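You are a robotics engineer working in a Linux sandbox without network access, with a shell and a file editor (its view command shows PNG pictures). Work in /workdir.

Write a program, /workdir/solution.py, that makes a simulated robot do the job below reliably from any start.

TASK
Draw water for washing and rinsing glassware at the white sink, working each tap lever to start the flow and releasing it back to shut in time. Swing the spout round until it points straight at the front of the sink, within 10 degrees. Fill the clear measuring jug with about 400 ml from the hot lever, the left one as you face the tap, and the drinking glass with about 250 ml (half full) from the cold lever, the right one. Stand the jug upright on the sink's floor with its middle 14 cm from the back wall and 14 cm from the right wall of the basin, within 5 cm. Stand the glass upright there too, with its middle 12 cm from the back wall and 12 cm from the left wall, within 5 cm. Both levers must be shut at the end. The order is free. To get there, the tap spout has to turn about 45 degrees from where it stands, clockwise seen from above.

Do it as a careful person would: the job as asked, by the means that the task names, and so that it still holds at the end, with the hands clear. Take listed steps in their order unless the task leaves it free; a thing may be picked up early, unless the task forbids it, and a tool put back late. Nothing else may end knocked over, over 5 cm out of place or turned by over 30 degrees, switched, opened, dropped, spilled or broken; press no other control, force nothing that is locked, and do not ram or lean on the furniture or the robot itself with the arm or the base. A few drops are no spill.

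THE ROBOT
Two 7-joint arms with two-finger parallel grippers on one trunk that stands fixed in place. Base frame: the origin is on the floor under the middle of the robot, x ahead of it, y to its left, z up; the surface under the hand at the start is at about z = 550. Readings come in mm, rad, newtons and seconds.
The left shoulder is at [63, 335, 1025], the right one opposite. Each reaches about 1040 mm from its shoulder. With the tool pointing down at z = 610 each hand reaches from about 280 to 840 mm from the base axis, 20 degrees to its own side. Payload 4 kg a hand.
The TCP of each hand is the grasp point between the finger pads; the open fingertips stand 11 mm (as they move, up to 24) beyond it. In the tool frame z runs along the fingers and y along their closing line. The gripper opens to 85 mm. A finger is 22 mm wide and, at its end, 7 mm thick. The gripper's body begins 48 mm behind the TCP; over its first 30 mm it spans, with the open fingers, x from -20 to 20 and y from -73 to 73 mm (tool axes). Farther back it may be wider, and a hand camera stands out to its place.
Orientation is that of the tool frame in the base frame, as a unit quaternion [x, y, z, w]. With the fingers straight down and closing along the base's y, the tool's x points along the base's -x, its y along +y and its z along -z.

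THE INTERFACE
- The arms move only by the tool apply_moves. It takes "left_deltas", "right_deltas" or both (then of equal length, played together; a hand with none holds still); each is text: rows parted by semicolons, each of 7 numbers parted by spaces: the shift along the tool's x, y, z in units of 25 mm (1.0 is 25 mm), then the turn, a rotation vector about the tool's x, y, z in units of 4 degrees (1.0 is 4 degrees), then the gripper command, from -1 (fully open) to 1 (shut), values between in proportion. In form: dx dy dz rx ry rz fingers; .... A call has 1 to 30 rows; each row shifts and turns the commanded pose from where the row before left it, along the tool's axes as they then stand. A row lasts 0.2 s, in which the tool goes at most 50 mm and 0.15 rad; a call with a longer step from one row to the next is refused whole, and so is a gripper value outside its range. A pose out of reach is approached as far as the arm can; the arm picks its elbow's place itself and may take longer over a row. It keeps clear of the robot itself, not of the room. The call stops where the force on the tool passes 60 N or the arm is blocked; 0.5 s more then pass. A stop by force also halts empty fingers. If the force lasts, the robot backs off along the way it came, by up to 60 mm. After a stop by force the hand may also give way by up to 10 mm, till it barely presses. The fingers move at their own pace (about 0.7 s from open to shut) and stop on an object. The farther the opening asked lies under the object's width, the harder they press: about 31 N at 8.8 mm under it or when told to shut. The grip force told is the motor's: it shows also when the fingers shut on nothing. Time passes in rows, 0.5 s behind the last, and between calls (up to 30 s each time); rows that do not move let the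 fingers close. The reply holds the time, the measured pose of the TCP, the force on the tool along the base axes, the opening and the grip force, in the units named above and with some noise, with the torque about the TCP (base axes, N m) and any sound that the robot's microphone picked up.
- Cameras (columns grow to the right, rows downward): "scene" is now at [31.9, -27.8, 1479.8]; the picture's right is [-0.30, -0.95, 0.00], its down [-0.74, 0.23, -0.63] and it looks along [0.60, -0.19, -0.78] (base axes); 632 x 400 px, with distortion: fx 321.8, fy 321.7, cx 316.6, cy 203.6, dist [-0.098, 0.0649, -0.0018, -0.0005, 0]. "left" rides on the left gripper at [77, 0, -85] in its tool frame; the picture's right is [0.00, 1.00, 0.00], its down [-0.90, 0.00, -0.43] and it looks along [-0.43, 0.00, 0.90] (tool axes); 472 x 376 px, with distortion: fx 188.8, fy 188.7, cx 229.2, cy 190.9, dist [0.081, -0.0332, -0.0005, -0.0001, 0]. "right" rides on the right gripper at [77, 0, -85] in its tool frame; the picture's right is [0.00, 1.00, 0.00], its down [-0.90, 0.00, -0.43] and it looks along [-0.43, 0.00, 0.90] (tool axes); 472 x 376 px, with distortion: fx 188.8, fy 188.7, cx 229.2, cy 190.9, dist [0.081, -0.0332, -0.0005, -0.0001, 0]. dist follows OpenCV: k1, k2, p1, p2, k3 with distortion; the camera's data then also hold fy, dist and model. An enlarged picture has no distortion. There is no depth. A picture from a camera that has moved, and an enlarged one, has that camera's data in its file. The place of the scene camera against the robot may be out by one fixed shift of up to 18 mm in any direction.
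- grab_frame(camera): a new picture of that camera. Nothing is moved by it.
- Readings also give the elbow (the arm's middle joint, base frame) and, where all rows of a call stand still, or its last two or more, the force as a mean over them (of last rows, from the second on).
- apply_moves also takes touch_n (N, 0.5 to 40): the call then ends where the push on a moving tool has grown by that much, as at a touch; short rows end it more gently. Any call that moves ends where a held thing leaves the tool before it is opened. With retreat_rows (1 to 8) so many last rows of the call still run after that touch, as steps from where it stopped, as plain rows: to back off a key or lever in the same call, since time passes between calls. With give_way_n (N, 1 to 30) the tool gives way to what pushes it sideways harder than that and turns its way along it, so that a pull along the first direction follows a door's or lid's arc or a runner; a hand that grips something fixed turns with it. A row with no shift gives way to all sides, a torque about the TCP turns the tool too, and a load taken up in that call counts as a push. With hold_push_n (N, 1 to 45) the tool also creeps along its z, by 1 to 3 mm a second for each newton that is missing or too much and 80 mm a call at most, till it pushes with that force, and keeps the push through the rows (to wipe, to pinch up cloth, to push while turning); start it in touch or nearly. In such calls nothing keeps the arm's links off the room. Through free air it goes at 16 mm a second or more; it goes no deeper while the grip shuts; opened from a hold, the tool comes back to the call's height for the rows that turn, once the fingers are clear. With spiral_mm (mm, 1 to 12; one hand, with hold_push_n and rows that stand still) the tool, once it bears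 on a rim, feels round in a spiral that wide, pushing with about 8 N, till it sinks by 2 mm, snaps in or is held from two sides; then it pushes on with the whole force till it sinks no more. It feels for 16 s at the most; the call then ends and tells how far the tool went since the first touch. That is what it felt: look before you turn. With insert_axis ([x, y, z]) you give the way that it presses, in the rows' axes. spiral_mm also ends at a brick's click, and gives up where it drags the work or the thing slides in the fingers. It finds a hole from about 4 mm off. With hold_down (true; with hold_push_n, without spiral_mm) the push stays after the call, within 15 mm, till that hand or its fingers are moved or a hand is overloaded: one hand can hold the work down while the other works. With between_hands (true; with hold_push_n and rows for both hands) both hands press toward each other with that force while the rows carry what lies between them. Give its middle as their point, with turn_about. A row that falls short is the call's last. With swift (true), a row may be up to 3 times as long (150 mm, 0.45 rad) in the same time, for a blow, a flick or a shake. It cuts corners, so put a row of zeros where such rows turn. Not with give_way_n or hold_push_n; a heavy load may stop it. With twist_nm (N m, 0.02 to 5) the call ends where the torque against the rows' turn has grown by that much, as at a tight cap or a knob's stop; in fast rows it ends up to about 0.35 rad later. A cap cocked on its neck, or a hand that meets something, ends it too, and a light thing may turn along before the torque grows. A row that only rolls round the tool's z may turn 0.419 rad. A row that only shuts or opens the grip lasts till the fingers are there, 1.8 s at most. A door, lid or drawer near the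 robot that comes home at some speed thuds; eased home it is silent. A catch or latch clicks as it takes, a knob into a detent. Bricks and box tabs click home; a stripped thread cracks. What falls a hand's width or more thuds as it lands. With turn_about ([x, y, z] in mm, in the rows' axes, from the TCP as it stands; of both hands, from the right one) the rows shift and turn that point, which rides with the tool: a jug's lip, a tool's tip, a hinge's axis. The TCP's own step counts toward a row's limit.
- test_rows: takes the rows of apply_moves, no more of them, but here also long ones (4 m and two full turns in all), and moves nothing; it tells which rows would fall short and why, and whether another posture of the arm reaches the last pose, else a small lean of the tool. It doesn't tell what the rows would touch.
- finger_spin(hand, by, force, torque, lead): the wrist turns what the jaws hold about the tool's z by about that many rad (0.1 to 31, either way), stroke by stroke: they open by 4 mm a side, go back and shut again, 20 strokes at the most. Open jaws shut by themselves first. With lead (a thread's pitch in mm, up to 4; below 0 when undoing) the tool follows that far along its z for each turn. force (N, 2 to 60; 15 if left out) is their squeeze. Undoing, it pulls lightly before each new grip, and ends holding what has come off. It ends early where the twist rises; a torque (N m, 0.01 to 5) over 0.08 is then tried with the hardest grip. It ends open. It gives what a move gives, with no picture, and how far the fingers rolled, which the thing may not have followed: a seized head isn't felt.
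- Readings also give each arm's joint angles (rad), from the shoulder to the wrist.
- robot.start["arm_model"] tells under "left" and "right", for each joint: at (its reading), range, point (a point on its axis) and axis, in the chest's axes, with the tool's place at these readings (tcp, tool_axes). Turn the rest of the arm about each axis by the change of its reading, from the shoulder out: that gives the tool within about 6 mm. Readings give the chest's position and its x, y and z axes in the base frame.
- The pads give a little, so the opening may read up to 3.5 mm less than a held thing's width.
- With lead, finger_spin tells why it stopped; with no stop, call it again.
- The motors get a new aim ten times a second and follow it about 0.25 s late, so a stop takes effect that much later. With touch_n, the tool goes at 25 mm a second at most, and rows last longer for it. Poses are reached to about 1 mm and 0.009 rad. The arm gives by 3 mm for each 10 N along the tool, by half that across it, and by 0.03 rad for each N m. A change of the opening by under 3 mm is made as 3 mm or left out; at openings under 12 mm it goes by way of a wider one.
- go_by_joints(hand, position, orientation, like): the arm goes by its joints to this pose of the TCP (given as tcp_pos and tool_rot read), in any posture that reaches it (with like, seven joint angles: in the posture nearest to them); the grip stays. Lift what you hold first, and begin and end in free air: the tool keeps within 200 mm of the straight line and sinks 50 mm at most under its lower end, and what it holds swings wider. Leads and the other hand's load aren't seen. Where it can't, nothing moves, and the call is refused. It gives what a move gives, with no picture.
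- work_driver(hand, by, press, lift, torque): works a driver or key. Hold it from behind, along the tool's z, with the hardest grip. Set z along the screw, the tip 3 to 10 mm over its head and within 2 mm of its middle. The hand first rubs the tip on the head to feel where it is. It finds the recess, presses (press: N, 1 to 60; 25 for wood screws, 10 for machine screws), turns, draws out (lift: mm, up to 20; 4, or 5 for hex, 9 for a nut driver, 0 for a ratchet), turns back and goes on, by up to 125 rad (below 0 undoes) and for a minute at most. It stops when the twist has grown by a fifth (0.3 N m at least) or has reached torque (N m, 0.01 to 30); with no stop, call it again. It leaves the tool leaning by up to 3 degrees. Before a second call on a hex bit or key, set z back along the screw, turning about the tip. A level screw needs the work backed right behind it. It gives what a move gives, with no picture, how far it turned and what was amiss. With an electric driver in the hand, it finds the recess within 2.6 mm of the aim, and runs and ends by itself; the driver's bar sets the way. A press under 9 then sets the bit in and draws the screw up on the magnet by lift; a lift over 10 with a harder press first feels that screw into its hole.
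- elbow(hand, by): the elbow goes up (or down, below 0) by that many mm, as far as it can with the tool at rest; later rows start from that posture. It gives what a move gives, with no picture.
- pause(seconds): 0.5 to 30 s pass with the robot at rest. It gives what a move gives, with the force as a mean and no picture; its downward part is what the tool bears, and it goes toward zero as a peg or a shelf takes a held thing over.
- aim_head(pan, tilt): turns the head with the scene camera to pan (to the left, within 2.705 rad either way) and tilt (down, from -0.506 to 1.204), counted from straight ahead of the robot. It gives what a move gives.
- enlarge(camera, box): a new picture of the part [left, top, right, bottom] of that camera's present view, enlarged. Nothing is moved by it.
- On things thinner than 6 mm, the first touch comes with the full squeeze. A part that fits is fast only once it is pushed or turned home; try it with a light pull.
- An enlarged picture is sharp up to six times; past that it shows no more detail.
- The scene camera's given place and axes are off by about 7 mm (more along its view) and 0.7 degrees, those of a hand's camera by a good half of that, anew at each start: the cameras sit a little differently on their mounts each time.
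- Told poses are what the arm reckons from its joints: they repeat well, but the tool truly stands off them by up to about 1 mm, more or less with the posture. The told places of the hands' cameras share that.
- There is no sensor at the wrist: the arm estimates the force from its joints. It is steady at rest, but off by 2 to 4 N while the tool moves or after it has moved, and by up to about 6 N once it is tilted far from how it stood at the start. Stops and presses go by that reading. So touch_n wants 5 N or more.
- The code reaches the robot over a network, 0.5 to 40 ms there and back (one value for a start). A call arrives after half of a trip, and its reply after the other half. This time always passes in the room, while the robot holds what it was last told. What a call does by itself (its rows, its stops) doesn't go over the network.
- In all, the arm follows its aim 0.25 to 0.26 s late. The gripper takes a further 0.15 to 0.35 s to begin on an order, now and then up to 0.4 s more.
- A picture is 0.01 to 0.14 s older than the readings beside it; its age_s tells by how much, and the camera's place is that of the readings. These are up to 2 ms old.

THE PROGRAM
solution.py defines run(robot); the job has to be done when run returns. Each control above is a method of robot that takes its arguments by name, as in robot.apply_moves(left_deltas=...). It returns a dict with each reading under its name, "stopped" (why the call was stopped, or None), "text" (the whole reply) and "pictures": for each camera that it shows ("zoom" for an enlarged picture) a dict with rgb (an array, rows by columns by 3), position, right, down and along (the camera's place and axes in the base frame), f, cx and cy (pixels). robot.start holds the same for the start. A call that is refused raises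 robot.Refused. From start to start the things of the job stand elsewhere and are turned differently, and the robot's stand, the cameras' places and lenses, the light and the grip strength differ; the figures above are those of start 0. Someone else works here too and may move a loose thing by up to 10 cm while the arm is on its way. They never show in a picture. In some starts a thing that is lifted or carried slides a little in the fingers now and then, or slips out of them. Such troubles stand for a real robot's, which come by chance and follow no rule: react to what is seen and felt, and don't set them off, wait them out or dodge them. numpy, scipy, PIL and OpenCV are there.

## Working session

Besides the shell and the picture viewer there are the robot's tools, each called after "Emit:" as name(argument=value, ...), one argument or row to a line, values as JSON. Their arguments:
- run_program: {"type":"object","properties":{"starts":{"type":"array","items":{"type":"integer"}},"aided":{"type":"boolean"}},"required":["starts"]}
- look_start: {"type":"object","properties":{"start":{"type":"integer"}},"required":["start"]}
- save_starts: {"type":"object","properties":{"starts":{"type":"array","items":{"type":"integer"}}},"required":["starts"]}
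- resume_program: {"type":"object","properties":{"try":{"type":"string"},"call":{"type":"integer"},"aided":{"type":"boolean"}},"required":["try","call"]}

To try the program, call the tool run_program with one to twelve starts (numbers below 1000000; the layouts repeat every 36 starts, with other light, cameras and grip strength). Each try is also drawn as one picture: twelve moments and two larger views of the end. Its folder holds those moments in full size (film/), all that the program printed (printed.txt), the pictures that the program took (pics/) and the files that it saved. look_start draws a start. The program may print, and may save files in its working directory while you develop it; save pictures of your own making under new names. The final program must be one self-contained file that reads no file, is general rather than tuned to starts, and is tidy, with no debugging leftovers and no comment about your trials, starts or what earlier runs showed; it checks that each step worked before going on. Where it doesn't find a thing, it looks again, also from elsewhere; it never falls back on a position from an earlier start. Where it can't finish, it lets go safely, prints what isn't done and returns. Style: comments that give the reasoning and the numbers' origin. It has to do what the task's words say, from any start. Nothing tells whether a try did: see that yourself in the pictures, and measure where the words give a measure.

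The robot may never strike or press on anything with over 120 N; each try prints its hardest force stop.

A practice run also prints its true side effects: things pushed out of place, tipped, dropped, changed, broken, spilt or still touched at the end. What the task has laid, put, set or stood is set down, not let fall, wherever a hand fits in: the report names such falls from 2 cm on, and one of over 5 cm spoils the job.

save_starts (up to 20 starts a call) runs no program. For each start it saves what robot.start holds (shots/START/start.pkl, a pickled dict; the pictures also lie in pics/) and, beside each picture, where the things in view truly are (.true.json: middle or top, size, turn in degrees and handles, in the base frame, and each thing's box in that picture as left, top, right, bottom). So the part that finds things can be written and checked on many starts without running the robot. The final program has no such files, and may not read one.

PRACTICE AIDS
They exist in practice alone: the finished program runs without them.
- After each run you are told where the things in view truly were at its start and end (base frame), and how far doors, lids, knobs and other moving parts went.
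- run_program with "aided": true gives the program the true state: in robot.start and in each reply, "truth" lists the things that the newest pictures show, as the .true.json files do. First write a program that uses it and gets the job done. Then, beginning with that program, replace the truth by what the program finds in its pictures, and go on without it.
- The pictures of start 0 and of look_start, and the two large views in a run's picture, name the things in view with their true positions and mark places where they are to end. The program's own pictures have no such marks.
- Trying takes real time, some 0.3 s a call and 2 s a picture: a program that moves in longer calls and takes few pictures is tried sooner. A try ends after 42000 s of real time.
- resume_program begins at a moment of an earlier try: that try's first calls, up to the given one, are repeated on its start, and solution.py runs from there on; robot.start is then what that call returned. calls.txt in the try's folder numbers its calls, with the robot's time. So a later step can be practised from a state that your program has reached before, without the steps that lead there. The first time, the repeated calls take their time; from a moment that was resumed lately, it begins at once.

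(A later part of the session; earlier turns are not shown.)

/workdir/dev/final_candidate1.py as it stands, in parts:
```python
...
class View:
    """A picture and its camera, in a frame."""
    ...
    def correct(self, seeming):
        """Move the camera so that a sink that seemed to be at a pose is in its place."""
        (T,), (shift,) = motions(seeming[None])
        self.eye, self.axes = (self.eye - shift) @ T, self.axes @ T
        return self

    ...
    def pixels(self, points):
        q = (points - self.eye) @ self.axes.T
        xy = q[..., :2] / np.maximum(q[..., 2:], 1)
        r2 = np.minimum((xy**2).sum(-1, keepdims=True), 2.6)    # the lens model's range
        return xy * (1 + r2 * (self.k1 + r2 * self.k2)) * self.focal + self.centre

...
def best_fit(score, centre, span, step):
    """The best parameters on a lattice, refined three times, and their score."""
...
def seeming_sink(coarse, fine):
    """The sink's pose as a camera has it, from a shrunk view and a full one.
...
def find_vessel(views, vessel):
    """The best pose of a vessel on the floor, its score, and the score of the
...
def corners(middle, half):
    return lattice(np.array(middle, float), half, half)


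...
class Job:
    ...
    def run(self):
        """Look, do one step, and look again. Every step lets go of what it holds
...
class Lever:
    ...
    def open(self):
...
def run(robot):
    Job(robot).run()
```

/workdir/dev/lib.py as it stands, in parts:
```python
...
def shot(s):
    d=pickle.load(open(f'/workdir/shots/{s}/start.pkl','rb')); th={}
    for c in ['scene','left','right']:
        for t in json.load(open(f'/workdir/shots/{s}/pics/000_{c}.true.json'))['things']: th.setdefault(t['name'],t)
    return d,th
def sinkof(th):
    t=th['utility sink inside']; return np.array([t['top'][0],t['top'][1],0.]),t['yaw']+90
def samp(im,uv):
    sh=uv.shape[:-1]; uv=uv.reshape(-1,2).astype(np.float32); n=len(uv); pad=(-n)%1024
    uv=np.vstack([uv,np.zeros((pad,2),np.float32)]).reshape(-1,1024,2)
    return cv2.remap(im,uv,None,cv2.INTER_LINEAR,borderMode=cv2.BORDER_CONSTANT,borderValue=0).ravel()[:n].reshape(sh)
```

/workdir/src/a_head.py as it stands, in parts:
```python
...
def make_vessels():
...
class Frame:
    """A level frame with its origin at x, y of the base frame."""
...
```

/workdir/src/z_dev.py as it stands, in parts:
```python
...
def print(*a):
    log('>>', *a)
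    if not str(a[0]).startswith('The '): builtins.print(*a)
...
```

```bash
cd /workdir && sed -n 960,1400p solution.py
```

```text
    def ways(self, hand, room, p, R, opening, cost=0.):
        return best_ways(hand, self.body.arms[hand], self.body.joints(hand), room,
                         p, R, opening, cost, self.rng)

    def plan_look(self, hand, eye, target, leeway):
        """A pose with the hand's camera near eye and the target in the part of
        its picture that the fingers leave free, 12 degrees off the tool's z."""
        shift = self.rng.normal(0, leeway, (600, 3))
        R = axes_across(unit(target - eye - shift), self.rng.normal(size=(600, 3))) @ spin(Y, 12)
        p = eye + shift - R @ CAMERA
        ways = self.ways(hand, self.room(hand), p[:, None], R[:, None], 40,
                         .2 * ((shift / leeway)**2).sum(1))
        if not ways:
            raise Trouble(f"the {hand} hand has no place to look from")
        return ways[0]

    def plan_spout(self, hand):
        """Take the spout just over its mouth, from outside and at most 30
        degrees from above, which keeps the hand's camera off the bend. The
        pipe can turn between the fingers, so the hand need not face it squarely."""
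        n, share = 800, np.r_[1, 1, np.linspace(1, 0, 10), 0, 0]
        skew = self.rng.uniform(-30, 30, (n, 2))
        azimuth = share * (self.spout + skew[:, :1]) + (1 - share) * skew[:, 1:]
        z = tool_axes(azimuth, self.rng.uniform(60, 95, (n, 1)))[..., 2]
        R = axes_across(z, self.rng.choice([-1, 1], (n, 1, 1)) * Z)
        back = np.r_[80, 40, np.zeros(10), 40, 80]
        # The last 0.8 degrees make up for the pipe's play between the fingers.
        angles = share * self.spout - (1 - share) * .8 * np.sign(self.spout)
        p = outlet(angles) + (OUTLET_Z + 30) * Z - back[:, None] * z
        return self.ways(hand, self.room(hand, leave_out="spout"), p, R, 70,
                         .1 * ((skew / 30)**2).sum(1))

    def plan_lever(self, hand, side, other_q=None):
        """Pinch the lever's rod near its top, and tip it forward."""
        n, rod = 800, lever_rod(side)
        z = tool_axes(self.rng.uniform(-70, 70, n), self.rng.uniform(25, 90, n))[..., 2]
        R = axes_across(z, self.rng.choice([-1, 1], (n, 1)) * (rod[-1] - rod[0]))
        p = rod[4] - np.r_[70, 35, np.zeros(7)][:, None] * z[:, None]
        p, R = tipped(p, R[:, None], np.r_[0, 0, np.linspace(0, LEVER_MOST, 7)])
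        room = self.room(hand, posts=[self.stream()], other_q=other_q, leave_out=side)
        return self.ways(hand, room, p, R, 40)

    def plan_carry(self, vessel, hand, fill, aside=False, ignore_other=False):
        """Ways to take a vessel to its goal: by the spout if fill, and to a
        spot near the goal that leaves the spout free if aside."""
        rng, n = self.rng, 12000
        rest = [post for v in self.vessels if v is not vessel and not ignore_other
                for post in vessel_posts(v)]
        room = self.room(hand, FLOOR, rest)
        azimuth = rng.uniform(-180, 180, n)
        side = rng.choice([-1, 1], n) * (vessel.pinch > 0)
        tilt = rng.uniform(-1, 1, n) * (30 if vessel.pinch else 48)
        # The jug's wall leans out by 3.7 degrees, and the pinch leans with it.
        grasp = tool_axes(azimuth, tilt) @ spin(X, 3.7 * side)
        offset = vessel.pinch * side[:, None] * heading(azimuth + 90)
        cost = .5 * (tilt / 45)**2
        if vessel.pinch:    # keep the fingers off the handle and the lip
            from_handle = np.abs(wrap(azimuth + 90 * side - vessel.pose[2]))
            cost += short_of(from_handle, 55, 35) + short_of(180 - from_handle, 75, 60)

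        # The vessel's x, y and turn at the start, the spout and the end.
        stops = np.zeros((n, 3 if fill else 2, 3))
        stops[:, 1:, 2] = np.cumsum(rng.normal(0, 55, stops[:, 1:, 2].shape), 1)
        end_yaw = vessel.pose[2] + stops[:, -1, 2]
        stops[:, 0, :2] = vessel.pose[:2]
        stops[:, -1, :2] = vessel.goal - vessel.middle * heading(end_yaw)[:, :2]
        if aside:
            astray = rng.normal(0, 60, (n, 2))
            stops[:, -1, :2] += astray
            apart = np.linalg.norm(stops[:, -1, :2] - outlet(0)[:2], axis=1)
            cost += (np.linalg.norm(astray, axis=1) / 80)**2 + 2 * short_of(apart, 175, 135)
        if fill:    # the stream falls a fifth of the radius off the middle, away from the hand
            to_hand = apply(spin(Z, stops[:, 1, 2]), offset - 100 * grasp[..., 2])[:, :2]
            stops[:, 1, :2] = outlet(self.spout)[:2] + vessel.posts[0, 1] / 5 * unit(to_hand)

        def poses(keep, track, height):
            T = spin(Z, track[..., 2])
            axis = track * [1, 1, 0] + (vessel.grip_z + height)[:, None] * Z
            return axis + apply(T, offset[keep, None]), T @ grasp[keep, None], axis

        p, R, _ = poses(np.arange(n), stops, np.zeros(stops.shape[1]))
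        gap = hand_clearance(room, p, R, vessel.opening)
        if fill:
            stream = Room(room.frame, 0, np.array([self.stream()]), np.zeros((0, 4)))
            gap = np.minimum(gap, hand_clearance(stream, p[:, 1:2], R[:, 1:2], vessel.held_width[1]) - 3)
        fit = cost + 2 * short_of(gap, HAND_PLENTY, HAND_GAP)
        keep = np.argsort(fit + rng.uniform(0, 1.5, n))[:1500]
        keep = keep[np.isfinite(fit[keep])]
        if not len(keep):
            return []

        # Between the stops the track may bend, to get round the other vessel.
        keep = np.resize(keep, 3000)
        keys = between(stops[keep], 2)
        bend = rng.normal(size=keys[:, 1::2, :2].shape) * rng.uniform(0, 1, keys[:, 1::2, :1].shape)**2
        keys[:, 1::2, :2] += 110 * bend
        track = between(keys, 6)
        track = track[:, np.r_[0, 0, 0, np.arange(track.shape[1]), -1, -1, -1]]
        height = np.r_[HOVER, HOVER / 2, 0, np.full(track.shape[1] - 6, vessel.lift), 0, HOVER / 2, HOVER]
        p, R, axis = poses(keep, track, height)
        along = heading(vessel.pose[2] + track[:, 3:-3, None, 2])
        gap = room.clearance(axis[:, 3:-3, None] + vessel.posts[:, :1] * along, vessel.posts[:, 1])
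        # It may stand against something at first, but must not get closer.
        gap += np.maximum(0, 16 - gap[:, :1]) * np.maximum(0, 1 - np.arange(gap.shape[1]) / 7)
        cost = (fit[keep] + 2 * short_of(gap.min(1), 25, 10)
                + np.linalg.norm(np.diff(track[..., :2], axis=1), axis=2).sum(1) / 400)
        return [Carry(vessel, way, 15 * fill) for way in self.ways(hand, room, p, R, vessel.opening, cost)]

    def plan_fill(self, vessel, ignore_other=False):
        """The best carry by the spout that leaves the other hand its lever."""
        hand = "left" if vessel.side < 0 else "right"
        carries = self.plan_carry(vessel, hand, True, ignore_other=ignore_other)
        best, best_merit = None, -np.inf
        for carry in carries[:24:6]:
            levers = self.plan_lever(other(hand), vessel.side, carry.way.q[carry.station])
            if levers and carry.way.merit + levers[0].merit > best_merit:
                best, best_merit = carry, carry.way.merit + levers[0].merit
        return best

    def plan_shift(self, vessel, aside):
        carries = [carry for hand in HANDS for carry in self.plan_carry(vessel, hand, False, aside)[:1]]
        return max(carries, key=lambda carry: carry.way.merit, default=None)

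    # -- moving

    def travel(self, way):
        """Go through free air to the start of a way, in its posture.

        Short hops keep the arm on the route that was checked. Where it refuses
        a hop or takes a posture other than the one asked, a new route is made.
        """
        body, hand = self.body, way.hand
        arm, room = body.arms[hand], self.room(hand)
        body.grip(hand, way.opening)
        for scatter in (0, 0, .1, .2, .3):
            hops = joint_route(arm, body.joints(hand), way.q[0], room, way.opening, self.rng, scatter)
            if hops and body.hop_through(hand, hops[:-1]) and body.hop(hand, way.q[0], way.p[0], way.R[0]):
                break
        else:
            raise Trouble(f"the {hand} arm has no free route")
        q, through = arm.follow(body.joints(hand)[None], way.p[None], way.R[None])
        if len(way.p) > 1 and not (through[0] and np.abs(q[..., 5]).min() > .3
                                   and arm.clearance(q, way.room, way.opening)[1].min() > 10):
            raise Trouble(f"the {hand} arm took a posture that won't do")

    def withdraw(self, hand):
        """Go to the hand's lookout, high up and clear of everything."""
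        way = self.lookout[hand]
        if np.linalg.norm(self.body.pose(hand)[0] - way.p[0]) > 15:
            self.travel(way)

    def back_off(self, hand, opening, distance):
        self.body.grip(hand, opening)
        p, R = self.body.pose(hand)
        self.body.move(hand, p - distance * R[:, 2], R)

    # -- the steps

    def swing_spout(self):
        """Feel that the pipe is between the fingers, then lead it round in a loose grip."""
        body = self.body
        ways = [way for hand in HANDS for way in self.plan_spout(hand)[:1]]
        if not ways:
            raise Trouble("no hand can swing the spout")
        way = max(ways, key=lambda way: way.merit)
        hand = way.hand
        self.travel(way)
        try:
            body.reach(hand, way.p[1:3], way.R[1:3], pace=5, touch_n=BUMP)
            if abs(body.grip(hand, 0) - 2 * PIPE) > 6:
                raise Trouble("the fingers missed the spout")
            body.grip(hand, 2 * PIPE + 5)
            self.spout = None
            body.reach(hand, way.p[3:-2], way.R[3:-2], pace=10)
            self.spout = 0.
        finally:
            self.back_off(hand, 70, 80)

    def carry(self, plan):
        """Fetch a vessel, fill it if the plan goes by the spout, and stand it down."""
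        body, vessel, way = self.body, plan.vessel, plan.way
        hand, R = way.hand, way.R
        neighbour = next(v for v in self.vessels if v is not vessel)
        self.travel(way)
        planned = vessel.pose
        self.eyes.check(hand, neighbour)
        self.eyes.look_closely(hand, vessel)
        # The small correction fades out over the first steps of the carry.
        fade = np.clip((9 - np.arange(len(way.p))) / 6, 0, 1)
        p = way.p + fade[:, None] * [*(vessel.pose - planned)[:2], 0]

        try:
            body.reach(hand, p[1:3], R[1:3], pace=5, touch_n=TOUCH)
            body.grip(hand, 0)
            vessel.grasp = body.pose(hand)
            self.check_grip(hand, vessel)
            body.reach(hand, p[3], R[3], pace=5, touch_n=BUMP)
            # It goes on by two steps at a time, so that a vessel that has slid
            # down to the floor is not dragged far.
            for k in range(4, len(p) - 3, 2):
                self.check_hang(hand, vessel)
                body.reach(hand, p[k:k + 2], R[k:k + 2], pace=12, touch_n=BUMP)
                if k + 1 == plan.station:
                    self.fill(vessel, hand)
                    self.eyes.check(hand, neighbour)
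        finally:
            self.stand_down(hand, vessel)

    def check_grip(self, hand, vessel):
        width = self.body.readings[hand + "_width"]
        if not vessel.held_width[0] <= width <= vessel.held_width[1]:
            raise Trouble(f"the fingers stand at {width:.0f} mm, so they don't hold the {vessel.name}")

    def check_hang(self, hand, vessel):
        """A vessel that has slid by half of its lift is stood down and taken anew."""
        self.check_grip(hand, vessel)
        slide = self.eyes.slide(hand, vessel)
        if slide > vessel.lift / 2:
            raise Trouble(f"the {vessel.name} has slid {slide:.0f} mm in the fingers")

    def stand_down(self, hand, vessel):
        """Lower what the hand holds till the floor takes it, let go and rise.
        Fingers that are shut on nothing may be inside the vessel, so they stay shut."""
        body = self.body
        p, R = body.pose(hand)
        width = body.readings[hand + "_width"]
        if body.opening[hand] == 0 and width > 1.5:
            body.move(hand, [*p[:2], vessel.grip_z - 3], R, pace=2, touch_n=TOUCH)
            body.grip(hand, min(vessel.opening, width + 34))
        body.move(hand, [*p[:2], vessel.grip_z + HOVER], R, pace=10)

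    def fill(self, vessel, holder):
        """Work the vessel's lever with the other hand."""
        body, hand = self.body, other(holder)
        ways = self.plan_lever(hand, vessel.side)
        if not ways:
            raise Trouble(f"the {hand} hand can't get at the lever")
        way = ways[0]
        self.travel(way)
        try:
            body.reach(hand, way.p[1:3], way.R[1:3], pace=5, touch_n=BUMP)
            lever = Lever(body, hand)
            self.check_hang(holder, vessel)
            try:
                self.draw(vessel, holder, lever)
            finally:
                if not lever.shut():
                    self.left_open.append(vessel.side)
                vessel.ml += lever.drawn()
        finally:
            self.back_off(hand, 40, 70)
            self.withdraw(hand)
        print(f"The {vessel.name} holds about {vessel.ml:.0f} ml.")

    def draw(self, vessel, holder, lever):
        """Let the water run till it is time to shut it off.

        The arm's force reading jumps by up to 2 N whenever anything moves, but
        it is steady at rest. So it is the rise of the load while the water runs
        that is weighed, which gives the flow. Medians pass over the odd jump.
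        """
        lever.open()
        loads = []
        while True:
            left = (vessel.wanted - vessel.ml - lever.drawn()) / lever.flow() - SHUTTING_TIME
            if left < .5:
                return
            loads.append(self.body.load(holder))
            lever.count()
            if len(loads) > 7:
                if rise(loads[-8:], 1) < lever.rated_flow() / 3:
                    raise Trouble(f"the {vessel.name} is not getting heavier in the hand")
                # The readings drift by up to 7 %, so that much of a difference is split.
                share = np.clip(rise(loads, 3) / lever.rated_flow(), .7, 1.4)
                lever.share = share - np.clip((share - 1) / 2, -.07, .07)

    # -- the whole job

    def next_step(self):
        """Do the next thing that is wanting; False if there is none."""
        if abs(self.spout) > SPOUT_CLOSE_ENOUGH:
            self.swing_spout()
            return True
        for vessel in self.vessels:
            if vessel.filled():
                continue
            plan = self.plan_fill(vessel)
            if not plan:
                # Either the other vessel is in the way, or this one stands
                # where only a steep grasp, which would block the stream, fits.
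                order = [vessel, *(v for v in self.vessels if v is not vessel)]
                if self.plan_fill(vessel, ignore_other=True):
                    order.reverse()
                plan = self.plan_shift(order[0], True) or self.plan_shift(order[1], True)
            if not plan:
                raise Trouble(f"found no way to bring the {vessel.name} under the spout")
            self.carry(plan)
            return True
        for vessel in self.vessels:
            if vessel.off_goal() > PLACE_CLOSE_ENOUGH:
                plan = self.plan_shift(vessel, False)
                if not plan:
                    raise Trouble(f"found no way to bring the {vessel.name} to its place")
                self.carry(plan)
                return True
        return False

    def take_lookouts(self, height, scatter):
        """Bring the hands to places wide of the head's view, looking at a height in the basin."""
        for hand, side in zip(HANDS, (1, -1)):
            eye = self.body.frame.inward(self.rng.normal([300, 300 * side, 1300], scatter))
            self.lookout[hand] = self.plan_look(hand, eye, height * Z, 30)
            self.withdraw(hand)

    def settle(self):
        """Find the sink, and measure its place from where the hands start and from their lookouts."""
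        self.eyes.find_sink()
        self.eyes.place_sink()
        self.take_lookouts(650, 0)
        if not self.eyes.place_sink():
            raise NotSeen("the hands' cameras don't see the sink")

    def take_stock(self):
        """Look at everything from the lookouts. What isn't seen is looked for
        again: the spout from other lookouts, the vessels from nearer."""
        eyes = self.eyes
        for hand in HANDS:
            self.withdraw(hand)
        try:
            aligned = eyes.align_all()
            self.spout = eyes.spout_angle(aligned)
        except NotSeen as trouble:
            print(f"Looking again from elsewhere: {trouble}.")
            self.take_lookouts(RIM, 40)
            aligned = eyes.align_all()
            self.spout = eyes.spout_angle(aligned)
        try:
            eyes.survey(aligned, self.vessels)
        except NotSeen as trouble:
            print(f"Looking again from nearer: {trouble}.")
            for hand, side in zip(HANDS, (1, -1)):
                self.travel(self.plan_look(hand, np.array([-130, 190 * side, 1180]), 650 * Z, 40))
            eyes.survey(eyes.align_all(), self.vessels)
            for hand in HANDS:
                self.withdraw(hand)

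    def undone(self):
        wanting = [f"the {'hot' if side > 0 else 'cold'} lever may not be shut" for side in self.left_open]
        if self.spout is None or abs(self.spout) > 10:
            wanting.append("the spout is not known to point at the front")
        for vessel in self.vessels:
            if not vessel.filled():
                wanting.append(f"the {vessel.name} has {vessel.ml:.0f} of {vessel.wanted:.0f} ml")
            if vessel.pose is None or vessel.off_goal() > 50:
                wanting.append(f"the {vessel.name} is not known to stand in its place")
        return wanting

    def run(self):
        """Look, do one step, and look again. Every step lets go of what it holds
        and shuts the tap whatever happens, so the job can stop after any."""
        settled = False
        for steps_left in range(MOST_STEPS, -1, -1):
            try:
                if not settled:
                    self.settle()
                    settled = True
                self.take_stock()
                if not steps_left or not self.next_step():
                    break
            except Trouble as trouble:
                print(f"Trouble: {trouble}.")
        wanting = self.undone()
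        print("Not done: " + "; ".join(wanting) + "." if wanting else "Done.")


class Lever:
    """A shut lever that a hand takes hold of, and the water that it lets out."""

    def __init__(self, body, hand):
        self.body, self.hand = body, hand
        body.grip(hand, 0)
        if not self.held():
            raise Trouble("the fingers missed the lever")
        body.rows(hand, np.zeros((3, 2, 3)), give_way_n=5)    # centres the hand on the rod
        self.shut_pose = body.pose(hand)
        self.lag = 0.           # by how much the hand, being springy, stays behind its aim
        self.share = 1.         # the weighed flow over the rated one
        self.rated_ml = 0.
        self.last = body.readings["t"], 0.

    def held(self):
        return 9 < self.body.readings[self.hand + "_width"] < 18    # the rod is 13 mm thick

    def angle(self):
        a, b = self.shut_pose[0] - AXLE, self.body.pose(self.hand)[0] - AXLE
        return np.degrees(np.arctan2(a[0], a[2]) - np.arctan2(b[0], b[2]))

    def rated_flow(self):
        """In ml/s, as weighed at this tap: nothing for the first 3 degrees, then
        in proportion. The rod lags the hand by half of what the hand lags."""
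        return .82 * max(0, self.angle() - self.lag / 2 - 3)

    def flow(self):
        return self.share * self.rated_flow()

    def drawn(self):
        return self.share * self.rated_ml

    def count(self):
        """Add the water that has run since the last count."""
        now = self.body.readings["t"], self.rated_flow()
        self.rated_ml += (now[0] - self.last[0]) * (now[1] + self.last[1]) / 2
        self.last = now

    def aim_at(self, angle):
        steps = np.linspace(self.angle(), angle, 4)[1:]
        self.body.move(self.hand, *tipped(*self.shut_pose, steps), pace=25)

    def open(self):
        for _ in range(3):
            aim = min(LEVER_OPEN + self.lag, LEVER_MOST)
            self.aim_at(aim)
            self.lag = max(0, aim - self.angle())
            self.count()
            if self.held() and self.rated_flow() > 10:
                return
        raise Trouble("the lever doesn't open")

    def shut(self):
        """Press it back against its stop; tell whether it got there."""
        for push in (3, 5, 8):
            self.aim_at(-self.lag - push)
            self.count()
            if self.angle() < .5:
                return self.held()
        return False


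def run(robot):
    Job(robot).run()
```

```bash
cd /workdir && cat dev/p1.py | head -30; for r in runs/020_*; do echo == $r; cat $r/printed.txt; done; ls shots
```

```text
import sys,time,glob,pickle,types; sys.path.insert(0,'/workdir/dev')
from lib import sinkof,np,Rot,cv2
src=''.join(open('/workdir/src/'+f).read() for f in('a_head.py','b_plan.py','c_see.py'))
M=types.ModuleType('M'); sys.modules['M']=M; exec(src,M.__dict__); from M import *
def true_pose(F,yaw,th,v):
    t=th['measuring jug' if v.pinch else 'drinking glass']; y=t['yaw']-yaw
    return np.r_[F.inward(t['centre'])[:2]-v.middle*heading(y)[:2],y]
def surveys(pat):
    for run in sorted(glob.glob(pat)):
        try: st,D=pickle.load(open(run+'/data.pkl','rb'))
        except FileNotFoundError: continue
        for k,d in enumerate(D): yield run,k,st,d
if __name__=='__main__':
  for run,k,st,d in surveys(sys.argv[1]):
    if d['kind']!='survey' or k>int(sys.argv[2]): continue
    t0=time.time(); O,yaw=sinkof(d['truth']); F=Frame(O[0],O[1],yaw); vs=[]; o=''
    for c in('scene','left','right'):
        v=View(d['pics'][c+'z'],F); s,q=align(v,SINK,[24,24,32],[3,3,8]); v.eye+=s; vs.append(v); o+=' %.1f'%q
        if c=='scene': ss=s
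    for ves in make_vessels():
        p,q,r=find_vessel(vs,ves); e=p-true_pose(F,yaw,d['truth'],ves); e[2]=wrap(e[2])*(ves.pinch>0); o+=' | %s %.2f/%.2f'%(e.round(),q,r)
    v=View(d['pics'].get('tap',d['pics']['scene']),F,ss); a,q=best_fit(lambda G:v.support(spout_outline(G[:,0])),[0],[90],[1]); o+=' | spout %.1f %.2f'%(a[0]-d['truth']['tap spout']['now'],q)
    print(run[5:],k,o,'%.1fs'%(time.time()-t0),flush=True)
== runs/020_start4001
The glass holds about 246 ml.
Trouble: the jug is no longer where it stood.
The jug holds about 397 ml.
Done.
== runs/020_start4002
The glass holds about 243 ml.
The jug holds about 402 ml.
Done.
== runs/020_start4003
The glass holds about 252 ml.
Trouble: the jug is no longer where it stood.
The jug holds about 398 ml.
Done.
== runs/020_start4004
The glass holds about 254 ml.
Trouble: the jug is no longer where it stood.
The jug holds about 399 ml.
Done.
== runs/020_start4005
The glass holds about 254 ml.
The jug holds about 399 ml.
Done.
== runs/020_start4006
The glass holds about 259 ml.
The jug holds about 393 ml.
Done.
== runs/020_start4007
The glass holds about 251 ml.
The jug holds about 398 ml.
Done.
== runs/020_start4008
The glass holds about 246 ml.
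The jug holds about 404 ml.
Done.
== runs/020_start4009
The glass holds about 249 ml.
The jug holds about 405 ml.
Done.
== runs/020_start4010
The glass holds about 253 ml.
The jug holds about 405 ml.
Done.
== runs/020_start4011
The glass holds about 246 ml.
The jug holds about 397 ml.
Done.
== runs/020_start4012
Trouble: the jug is no longer where it stood.
The glass holds about 245 ml.
The jug holds about 402 ml.
Done.
0
1
10
11
12
13
14
15
16
17
18
19
2
20
21
22
23
24
25
26
27
28
29
3
30
31
32
33
34
35
4
5
6
7
8
9
```

```bash
cd /workdir && cat > dev/lev2.py <<'EOF'
import sys,json,re; sys.path.insert(0,'/workdir/dev')
from p1 import *
from lib import samp,shot
from multiprocessing import Pool
a=np.radians(np.arange(0,360,6)); ring=np.c_[np.cos(a),np.sin(a),0*a]
def ml(name,h):
    if name=='glass': return 250+(h-76)*3.25
    return np.interp(h,[2,60,71,98,124],[0,400,500,750,1000])
def load(f):
    p=json.load(open(f)); p['rgb']=cv2.imread(f[:-4]+'png')[...,::-1]; return p
def job(run):
    s=int(run.split('start')[1]); d,th=shot(s%36); O,yaw=sinkof(th); F=Frame(O[0],O[1],yaw)
    fs=sorted(glob.glob(run+'/pics/*.json'),key=lambda f:int(f.split('/')[-1].split('_')[0])); k=[f.split('_')[-1][:-5] for f in fs]
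    i=max(i for i in range(len(k)) if k[i:i+6]==['scene','zoom','left','zoom','right','zoom'])
    zs=[load(fs[i+j]) for j in (1,3,5)]; see=[seeming_sink(View(z,F,0,2),View(z,F)) for z in zs]
    good=[j for j in range(3) if see[j][1]>.8]
    jz=[load(f) for f in fs[-len(good):]]
    o=run[5:]+' al '+' '.join('%.1f'%q for _,q in see); row=[]
    for ves in make_vessels():
        jug=ves.pinch>0
        pose,q0,_=find_vessel([View(zs[j],F).correct(see[j][0]) for j in good],ves); c=pose[:2]
        vs=[]
        for n,j in enumerate(good):
            p=jz[n] if jug else zs[j]; sh=2 if jug else 1
            v=View(p,F,0,sh).correct(see[j][0])
            rgb=cv2.GaussianBlur(cv2.resize(p['rgb'].astype(np.float32),None,fx=1/sh,fy=1/sh,interpolation=cv2.INTER_AREA),(0,0),1); v.blue=np.log((rgb[...,2]+rgb[...,1]+10)/(2*rgb[...,0]+10)); v.rgb=p['rgb']; v.sh=sh; vs.append(v)
        def sc(G):
            C=np.c_[c+G[:,:2],550+G[:,2]][:,None]; r=G[:,3,None,None]
            return sum(np.clip(samp(v.blue,v.pixels(C+(r-2)*ring))-samp(v.blue,v.pixels(C+(r+2)*ring)),-.08,.08).mean(1) for v in vs)
        g,q=best_fit(sc,np.array([0,0,70,50 if jug else 32.]),[0,0,64,2],[1,1,2,1])
        o+=' | %s at %s level %.0f r %.0f (%.2f) = %.0f ml'%(ves.name,c.round(),g[2],g[3],q,ml(ves.name,g[2]))
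        for v in vs:
            im=v.rgb[...,::-1].astype(float)
            B=(v.pixels(corners([*c,625],[65,65,75] if jug else [42,42,75]))+.5)*v.sh; m=(B.min(0)+B.max(0))/2; w=np.ptp(B,axis=0).max(); z=220/w
            im=cv2.warpAffine(im,np.array([[z,0,110-z*m[0]],[0,z,110-z*m[1]]]),(220,220),flags=cv2.INTER_LINEAR,borderMode=cv2.BORDER_REPLICATE)
            lo,hi=np.percentile(im,[1,99.5]); im=np.clip((im-lo)*255/(hi-lo+1),0,255).astype(np.uint8).copy()
            for p in ((v.pixels(np.r_[c,550+g[2]]+g[3]*ring[::5])+.5)*v.sh-m)*z+110: cv2.circle(im,tuple(p.astype(int)),1,(0,0,255),-1)
            row.append(im)
        row+=[np.zeros((220,220,3),np.uint8)]*(3-len(vs))
    return o,np.hstack(row)
if __name__=='__main__':
    with Pool(4) as P: R=P.map(job,sorted(sum([glob.glob(p) for p in sys.argv[1:]],[])))
    for o,_ in R: print(o)
    for n in range(0,len(R),6): cv2.imwrite('/tmp/m%d.png'%(n//6),np.vstack([r for _,r in R[n:n+6]]))
EOF
OMP_NUM_THREADS=1 python dev/lev2.py 'runs/020_*'
```

```text
020_start4001 al 1.6 1.4 1.3 | glass at [ 96. 130.] level 76 r 35 (0.09) = 249 ml | jug at [ 89. -98.] level 58 r 52 (0.12) = 386 ml
020_start4002 al 1.6 1.5 1.3 | glass at [ 98. 131.] level 74 r 34 (0.08) = 243 ml | jug at [  83. -129.] level 60 r 52 (0.12) = 398 ml
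020_start4003 al 1.5 1.5 1.3 | glass at [ 98. 132.] level 74 r 34 (0.09) = 242 ml | jug at [ 77. -96.] level 58 r 52 (0.12) = 384 ml
020_start4004 al 1.7 1.6 1.3 | glass at [ 98. 130.] level 78 r 34 (0.09) = 258 ml | jug at [  92. -122.] level 56 r 52 (0.12) = 376 ml
020_start4005 al 1.7 1.6 1.5 | glass at [ 98. 134.] level 75 r 35 (0.09) = 246 ml | jug at [ 81. -97.] level 61 r 51 (0.12) = 409 ml
020_start4006 al 1.5 1.6 1.5 | glass at [ 99. 128.] level 79 r 35 (0.08) = 260 ml | jug at [ 76. -97.] level 58 r 51 (0.12) = 386 ml
020_start4007 al 1.6 1.6 1.4 | glass at [ 99. 131.] level 77 r 35 (0.10) = 253 ml | jug at [  88. -124.] level 60 r 52 (0.13) = 397 ml
020_start4008 al 1.4 1.5 1.5 | glass at [ 99. 132.] level 71 r 35 (0.08) = 233 ml | jug at [ 70. -98.] level 60 r 51 (0.13) = 400 ml
020_start4009 al 1.7 1.4 1.4 | glass at [ 99. 132.] level 68 r 35 (0.08) = 225 ml | jug at [  82. -125.] level 59 r 52 (0.13) = 391 ml
020_start4010 al 1.5 1.4 1.3 | glass at [ 98. 133.] level 75 r 34 (0.08) = 248 ml | jug at [  68. -103.] level 60 r 51 (0.11) = 405 ml
020_start4011 al 1.5 1.3 1.4 | glass at [100. 131.] level 74 r 35 (0.08) = 243 ml | jug at [  88. -124.] level 58 r 52 (0.12) = 386 ml
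020_start4012 al 1.5 1.3 1.4 | glass at [ 99. 130.] level 75 r 35 (0.08) = 246 ml | jug at [  68. -100.] level 59 r 52 (0.11) = 395 ml
```

View /tmp/m1.png

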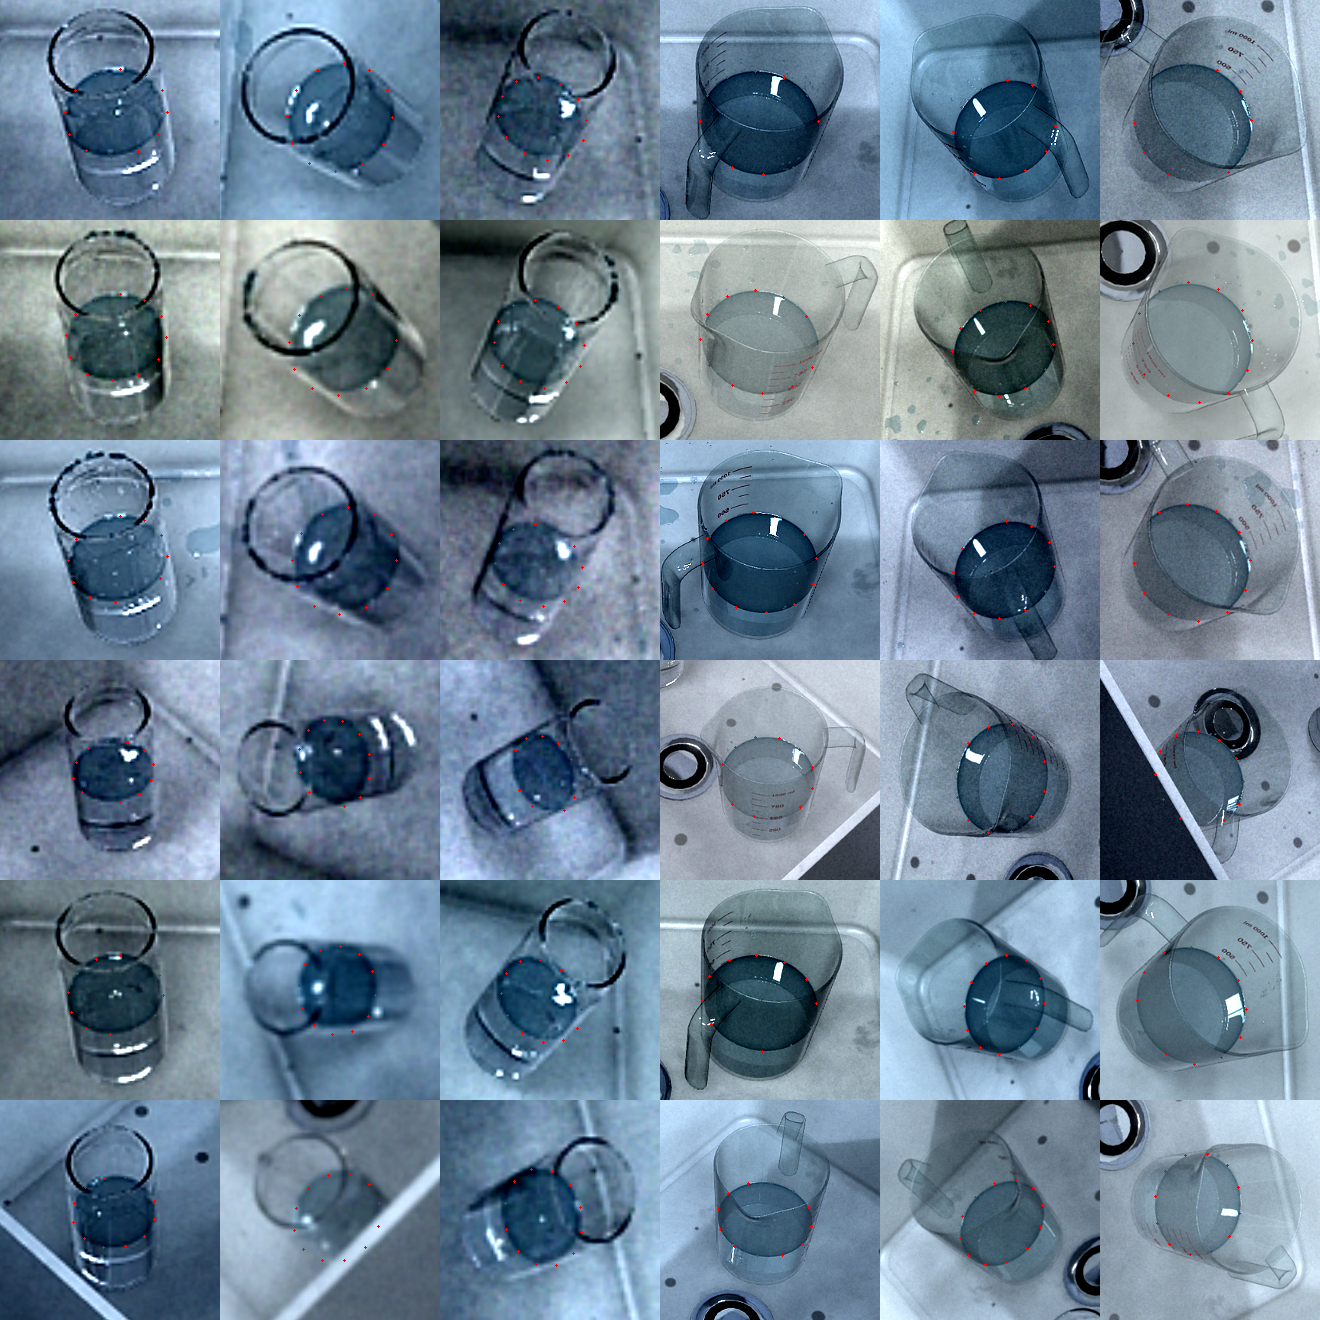

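View /workdir/runs/020_start4009/film.png

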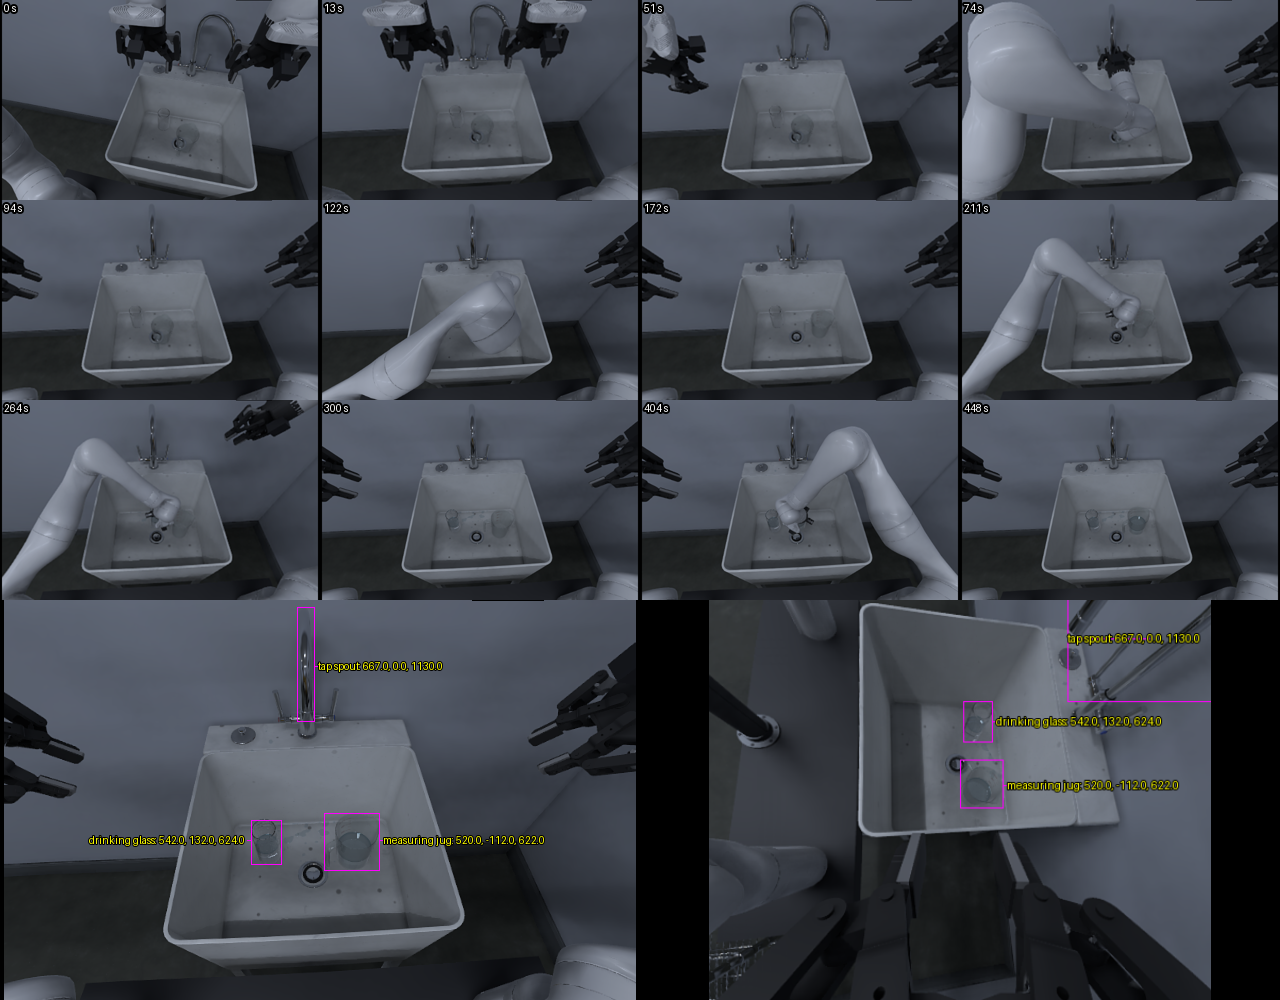

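```bash
cd /workdir && cat > dev/moves.py <<'EOF'
import sys; sys.path.insert(0,'/workdir/dev')
from lev2 import *
def job(run):
    s=int(run.split('start')[1]); d,th=shot(s%36); O,yaw=sinkof(th); F=Frame(O[0],O[1],yaw)
    fs=sorted(glob.glob(run+'/pics/*.json'),key=lambda f:int(f.split('/')[-1].split('_')[0])); k=[f.split('_')[-1][:-5] for f in fs]
    o=run[5:]+'\n'
    for i in range(len(k)):
        if k[i:i+10]!=['scene','zoom','left','zoom','right']+['zoom']*5: continue
        zs=[load(fs[i+j]) for j in (1,3,5)]; see=[seeming_sink(View(z,F,0,2),View(z,F)) for z in zs]
        vs=[View(z,F).correct(s) for z,(s,q) in zip(zs,see) if q>.8]
        o+='   call %s'%fs[i].split('/')[-1][:3]
        for ves in make_vessels():
            p,q,r=find_vessel(vs,ves); o+=' | %s %s'%(ves.name,p.round()[:2+(ves.pinch>0)])
        o+='\n'
    return o
if __name__=='__main__':
    with Pool(4) as P: print(''.join(P.map(job,sys.argv[1:])))
EOF
OMP_NUM_THREADS=1 python dev/moves.py runs/020_start4001 runs/020_start4003 runs/020_start4004 runs/020_start4012
sed -i 's/g,q=best_fit(sc,np.array(\[0,0,70,50 if jug else 32.\]),\[0,0,64,2\],\[1,1,2,1\])/g,q=best_fit(sc,np.array([0,0,70,50 if jug else 32.]),[0,0,64,2 if jug else 0],[1,1,2,1])/' dev/lev2.py
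OMP_NUM_THREADS=1 python dev/lev2.py 'runs/020_*'
```

```text
020_start4001
   call 024 | glass [-75. 151.] | jug [142.  45. -77.]
   call 057 | glass [-75. 151.] | jug [142.  45. -77.]
   call 107 | glass [-75. 151.] | jug [  18. -142. -118.]
   call 214 | glass [ 96. 130.] | jug [  18. -142. -118.]
   call 240 | glass [ 96. 130.] | jug [ 102. -135. -120.]
   call 353 | glass [ 96. 130.] | jug [  89.  -98. -138.]
020_start4003
   call 023 | glass [-68.  85.] | jug [ 106. -118.  -78.]
   call 055 | glass [-68.  85.] | jug [ 106. -118.  -76.]
   call 166 | glass [ 98. 132.] | jug [ 106. -118.  -76.]
   call 198 | glass [ 98. 132.] | jug [ 98. -32. -80.]
   call 321 | glass [ 98. 132.] | jug [ 77. -96. -92.]
020_start4004
   call 026 | glass [130. 134.] | jug [-74. -47.  70.]
   call 064 | glass [130. 134.] | jug [-74. -47.  70.]
   call 181 | glass [ 98. 130.] | jug [-74. -47.  70.]
   call 211 | glass [ 98. 130.] | jug [ 10. -65.  68.]
   call 325 | glass [ 98. 130.] | jug [  92. -122.  150.]
020_start4012
   call 023 | glass [60. 78.] | jug [118. -83. -48.]
   call 052 | glass [60. 78.] | jug [119. -83. -49.]
   call 084 | glass [60. 77.] | jug [ 32. -39. -50.]
   call 132 | glass [60. 77.] | jug [  14. -138.  -59.]
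   call 241 | glass [ 99. 130.] | jug [  14. -138.  -60.]
   call 358 | glass [ 99. 130.] | jug [  68. -100.  -68.]

020_start4001 al 1.6 1.4 1.3 | glass at [ 96. 130.] level 79 r 32 (0.07) = 261 ml | jug at [ 89. -98.] level 58 r 52 (0.12) = 386 ml
020_start4002 al 1.6 1.5 1.3 | glass at [ 98. 131.] level 75 r 32 (0.07) = 247 ml | jug at [  83. -129.] level 60 r 52 (0.12) = 398 ml
020_start4003 al 1.5 1.5 1.3 | glass at [ 98. 132.] level 77 r 32 (0.07) = 253 ml | jug at [ 77. -96.] level 58 r 52 (0.12) = 384 ml
020_start4004 al 1.7 1.6 1.3 | glass at [ 98. 130.] level 81 r 32 (0.07) = 267 ml | jug at [  92. -122.] level 56 r 52 (0.12) = 376 ml
020_start4005 al 1.7 1.6 1.5 | glass at [ 98. 134.] level 78 r 32 (0.07) = 258 ml | jug at [ 81. -97.] level 61 r 51 (0.12) = 409 ml
020_start4006 al 1.5 1.6 1.5 | glass at [ 99. 128.] level 83 r 32 (0.06) = 272 ml | jug at [ 76. -97.] level 58 r 51 (0.12) = 386 ml
020_start4007 al 1.6 1.6 1.4 | glass at [ 99. 131.] level 81 r 32 (0.07) = 267 ml | jug at [  88. -124.] level 60 r 52 (0.13) = 397 ml
020_start4008 al 1.4 1.5 1.5 | glass at [ 99. 132.] level 73 r 32 (0.06) = 241 ml | jug at [ 70. -98.] level 60 r 51 (0.13) = 400 ml
020_start4009 al 1.7 1.4 1.4 | glass at [ 99. 132.] level 73 r 32 (0.06) = 239 ml | jug at [  82. -125.] level 59 r 52 (0.13) = 391 ml
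020_start4010 al 1.5 1.4 1.3 | glass at [ 98. 133.] level 76 r 32 (0.06) = 249 ml | jug at [  68. -103.] level 60 r 51 (0.11) = 405 ml
020_start4011 al 1.5 1.3 1.4 | glass at [100. 131.] level 73 r 32 (0.06) = 241 ml | jug at [  88. -124.] level 58 r 52 (0.12) = 386 ml
020_start4012 al 1.5 1.3 1.4 | glass at [ 99. 130.] level 78 r 32 (0.06) = 255 ml | jug at [  68. -100.] level 59 r 52 (0.11) = 395 ml
```

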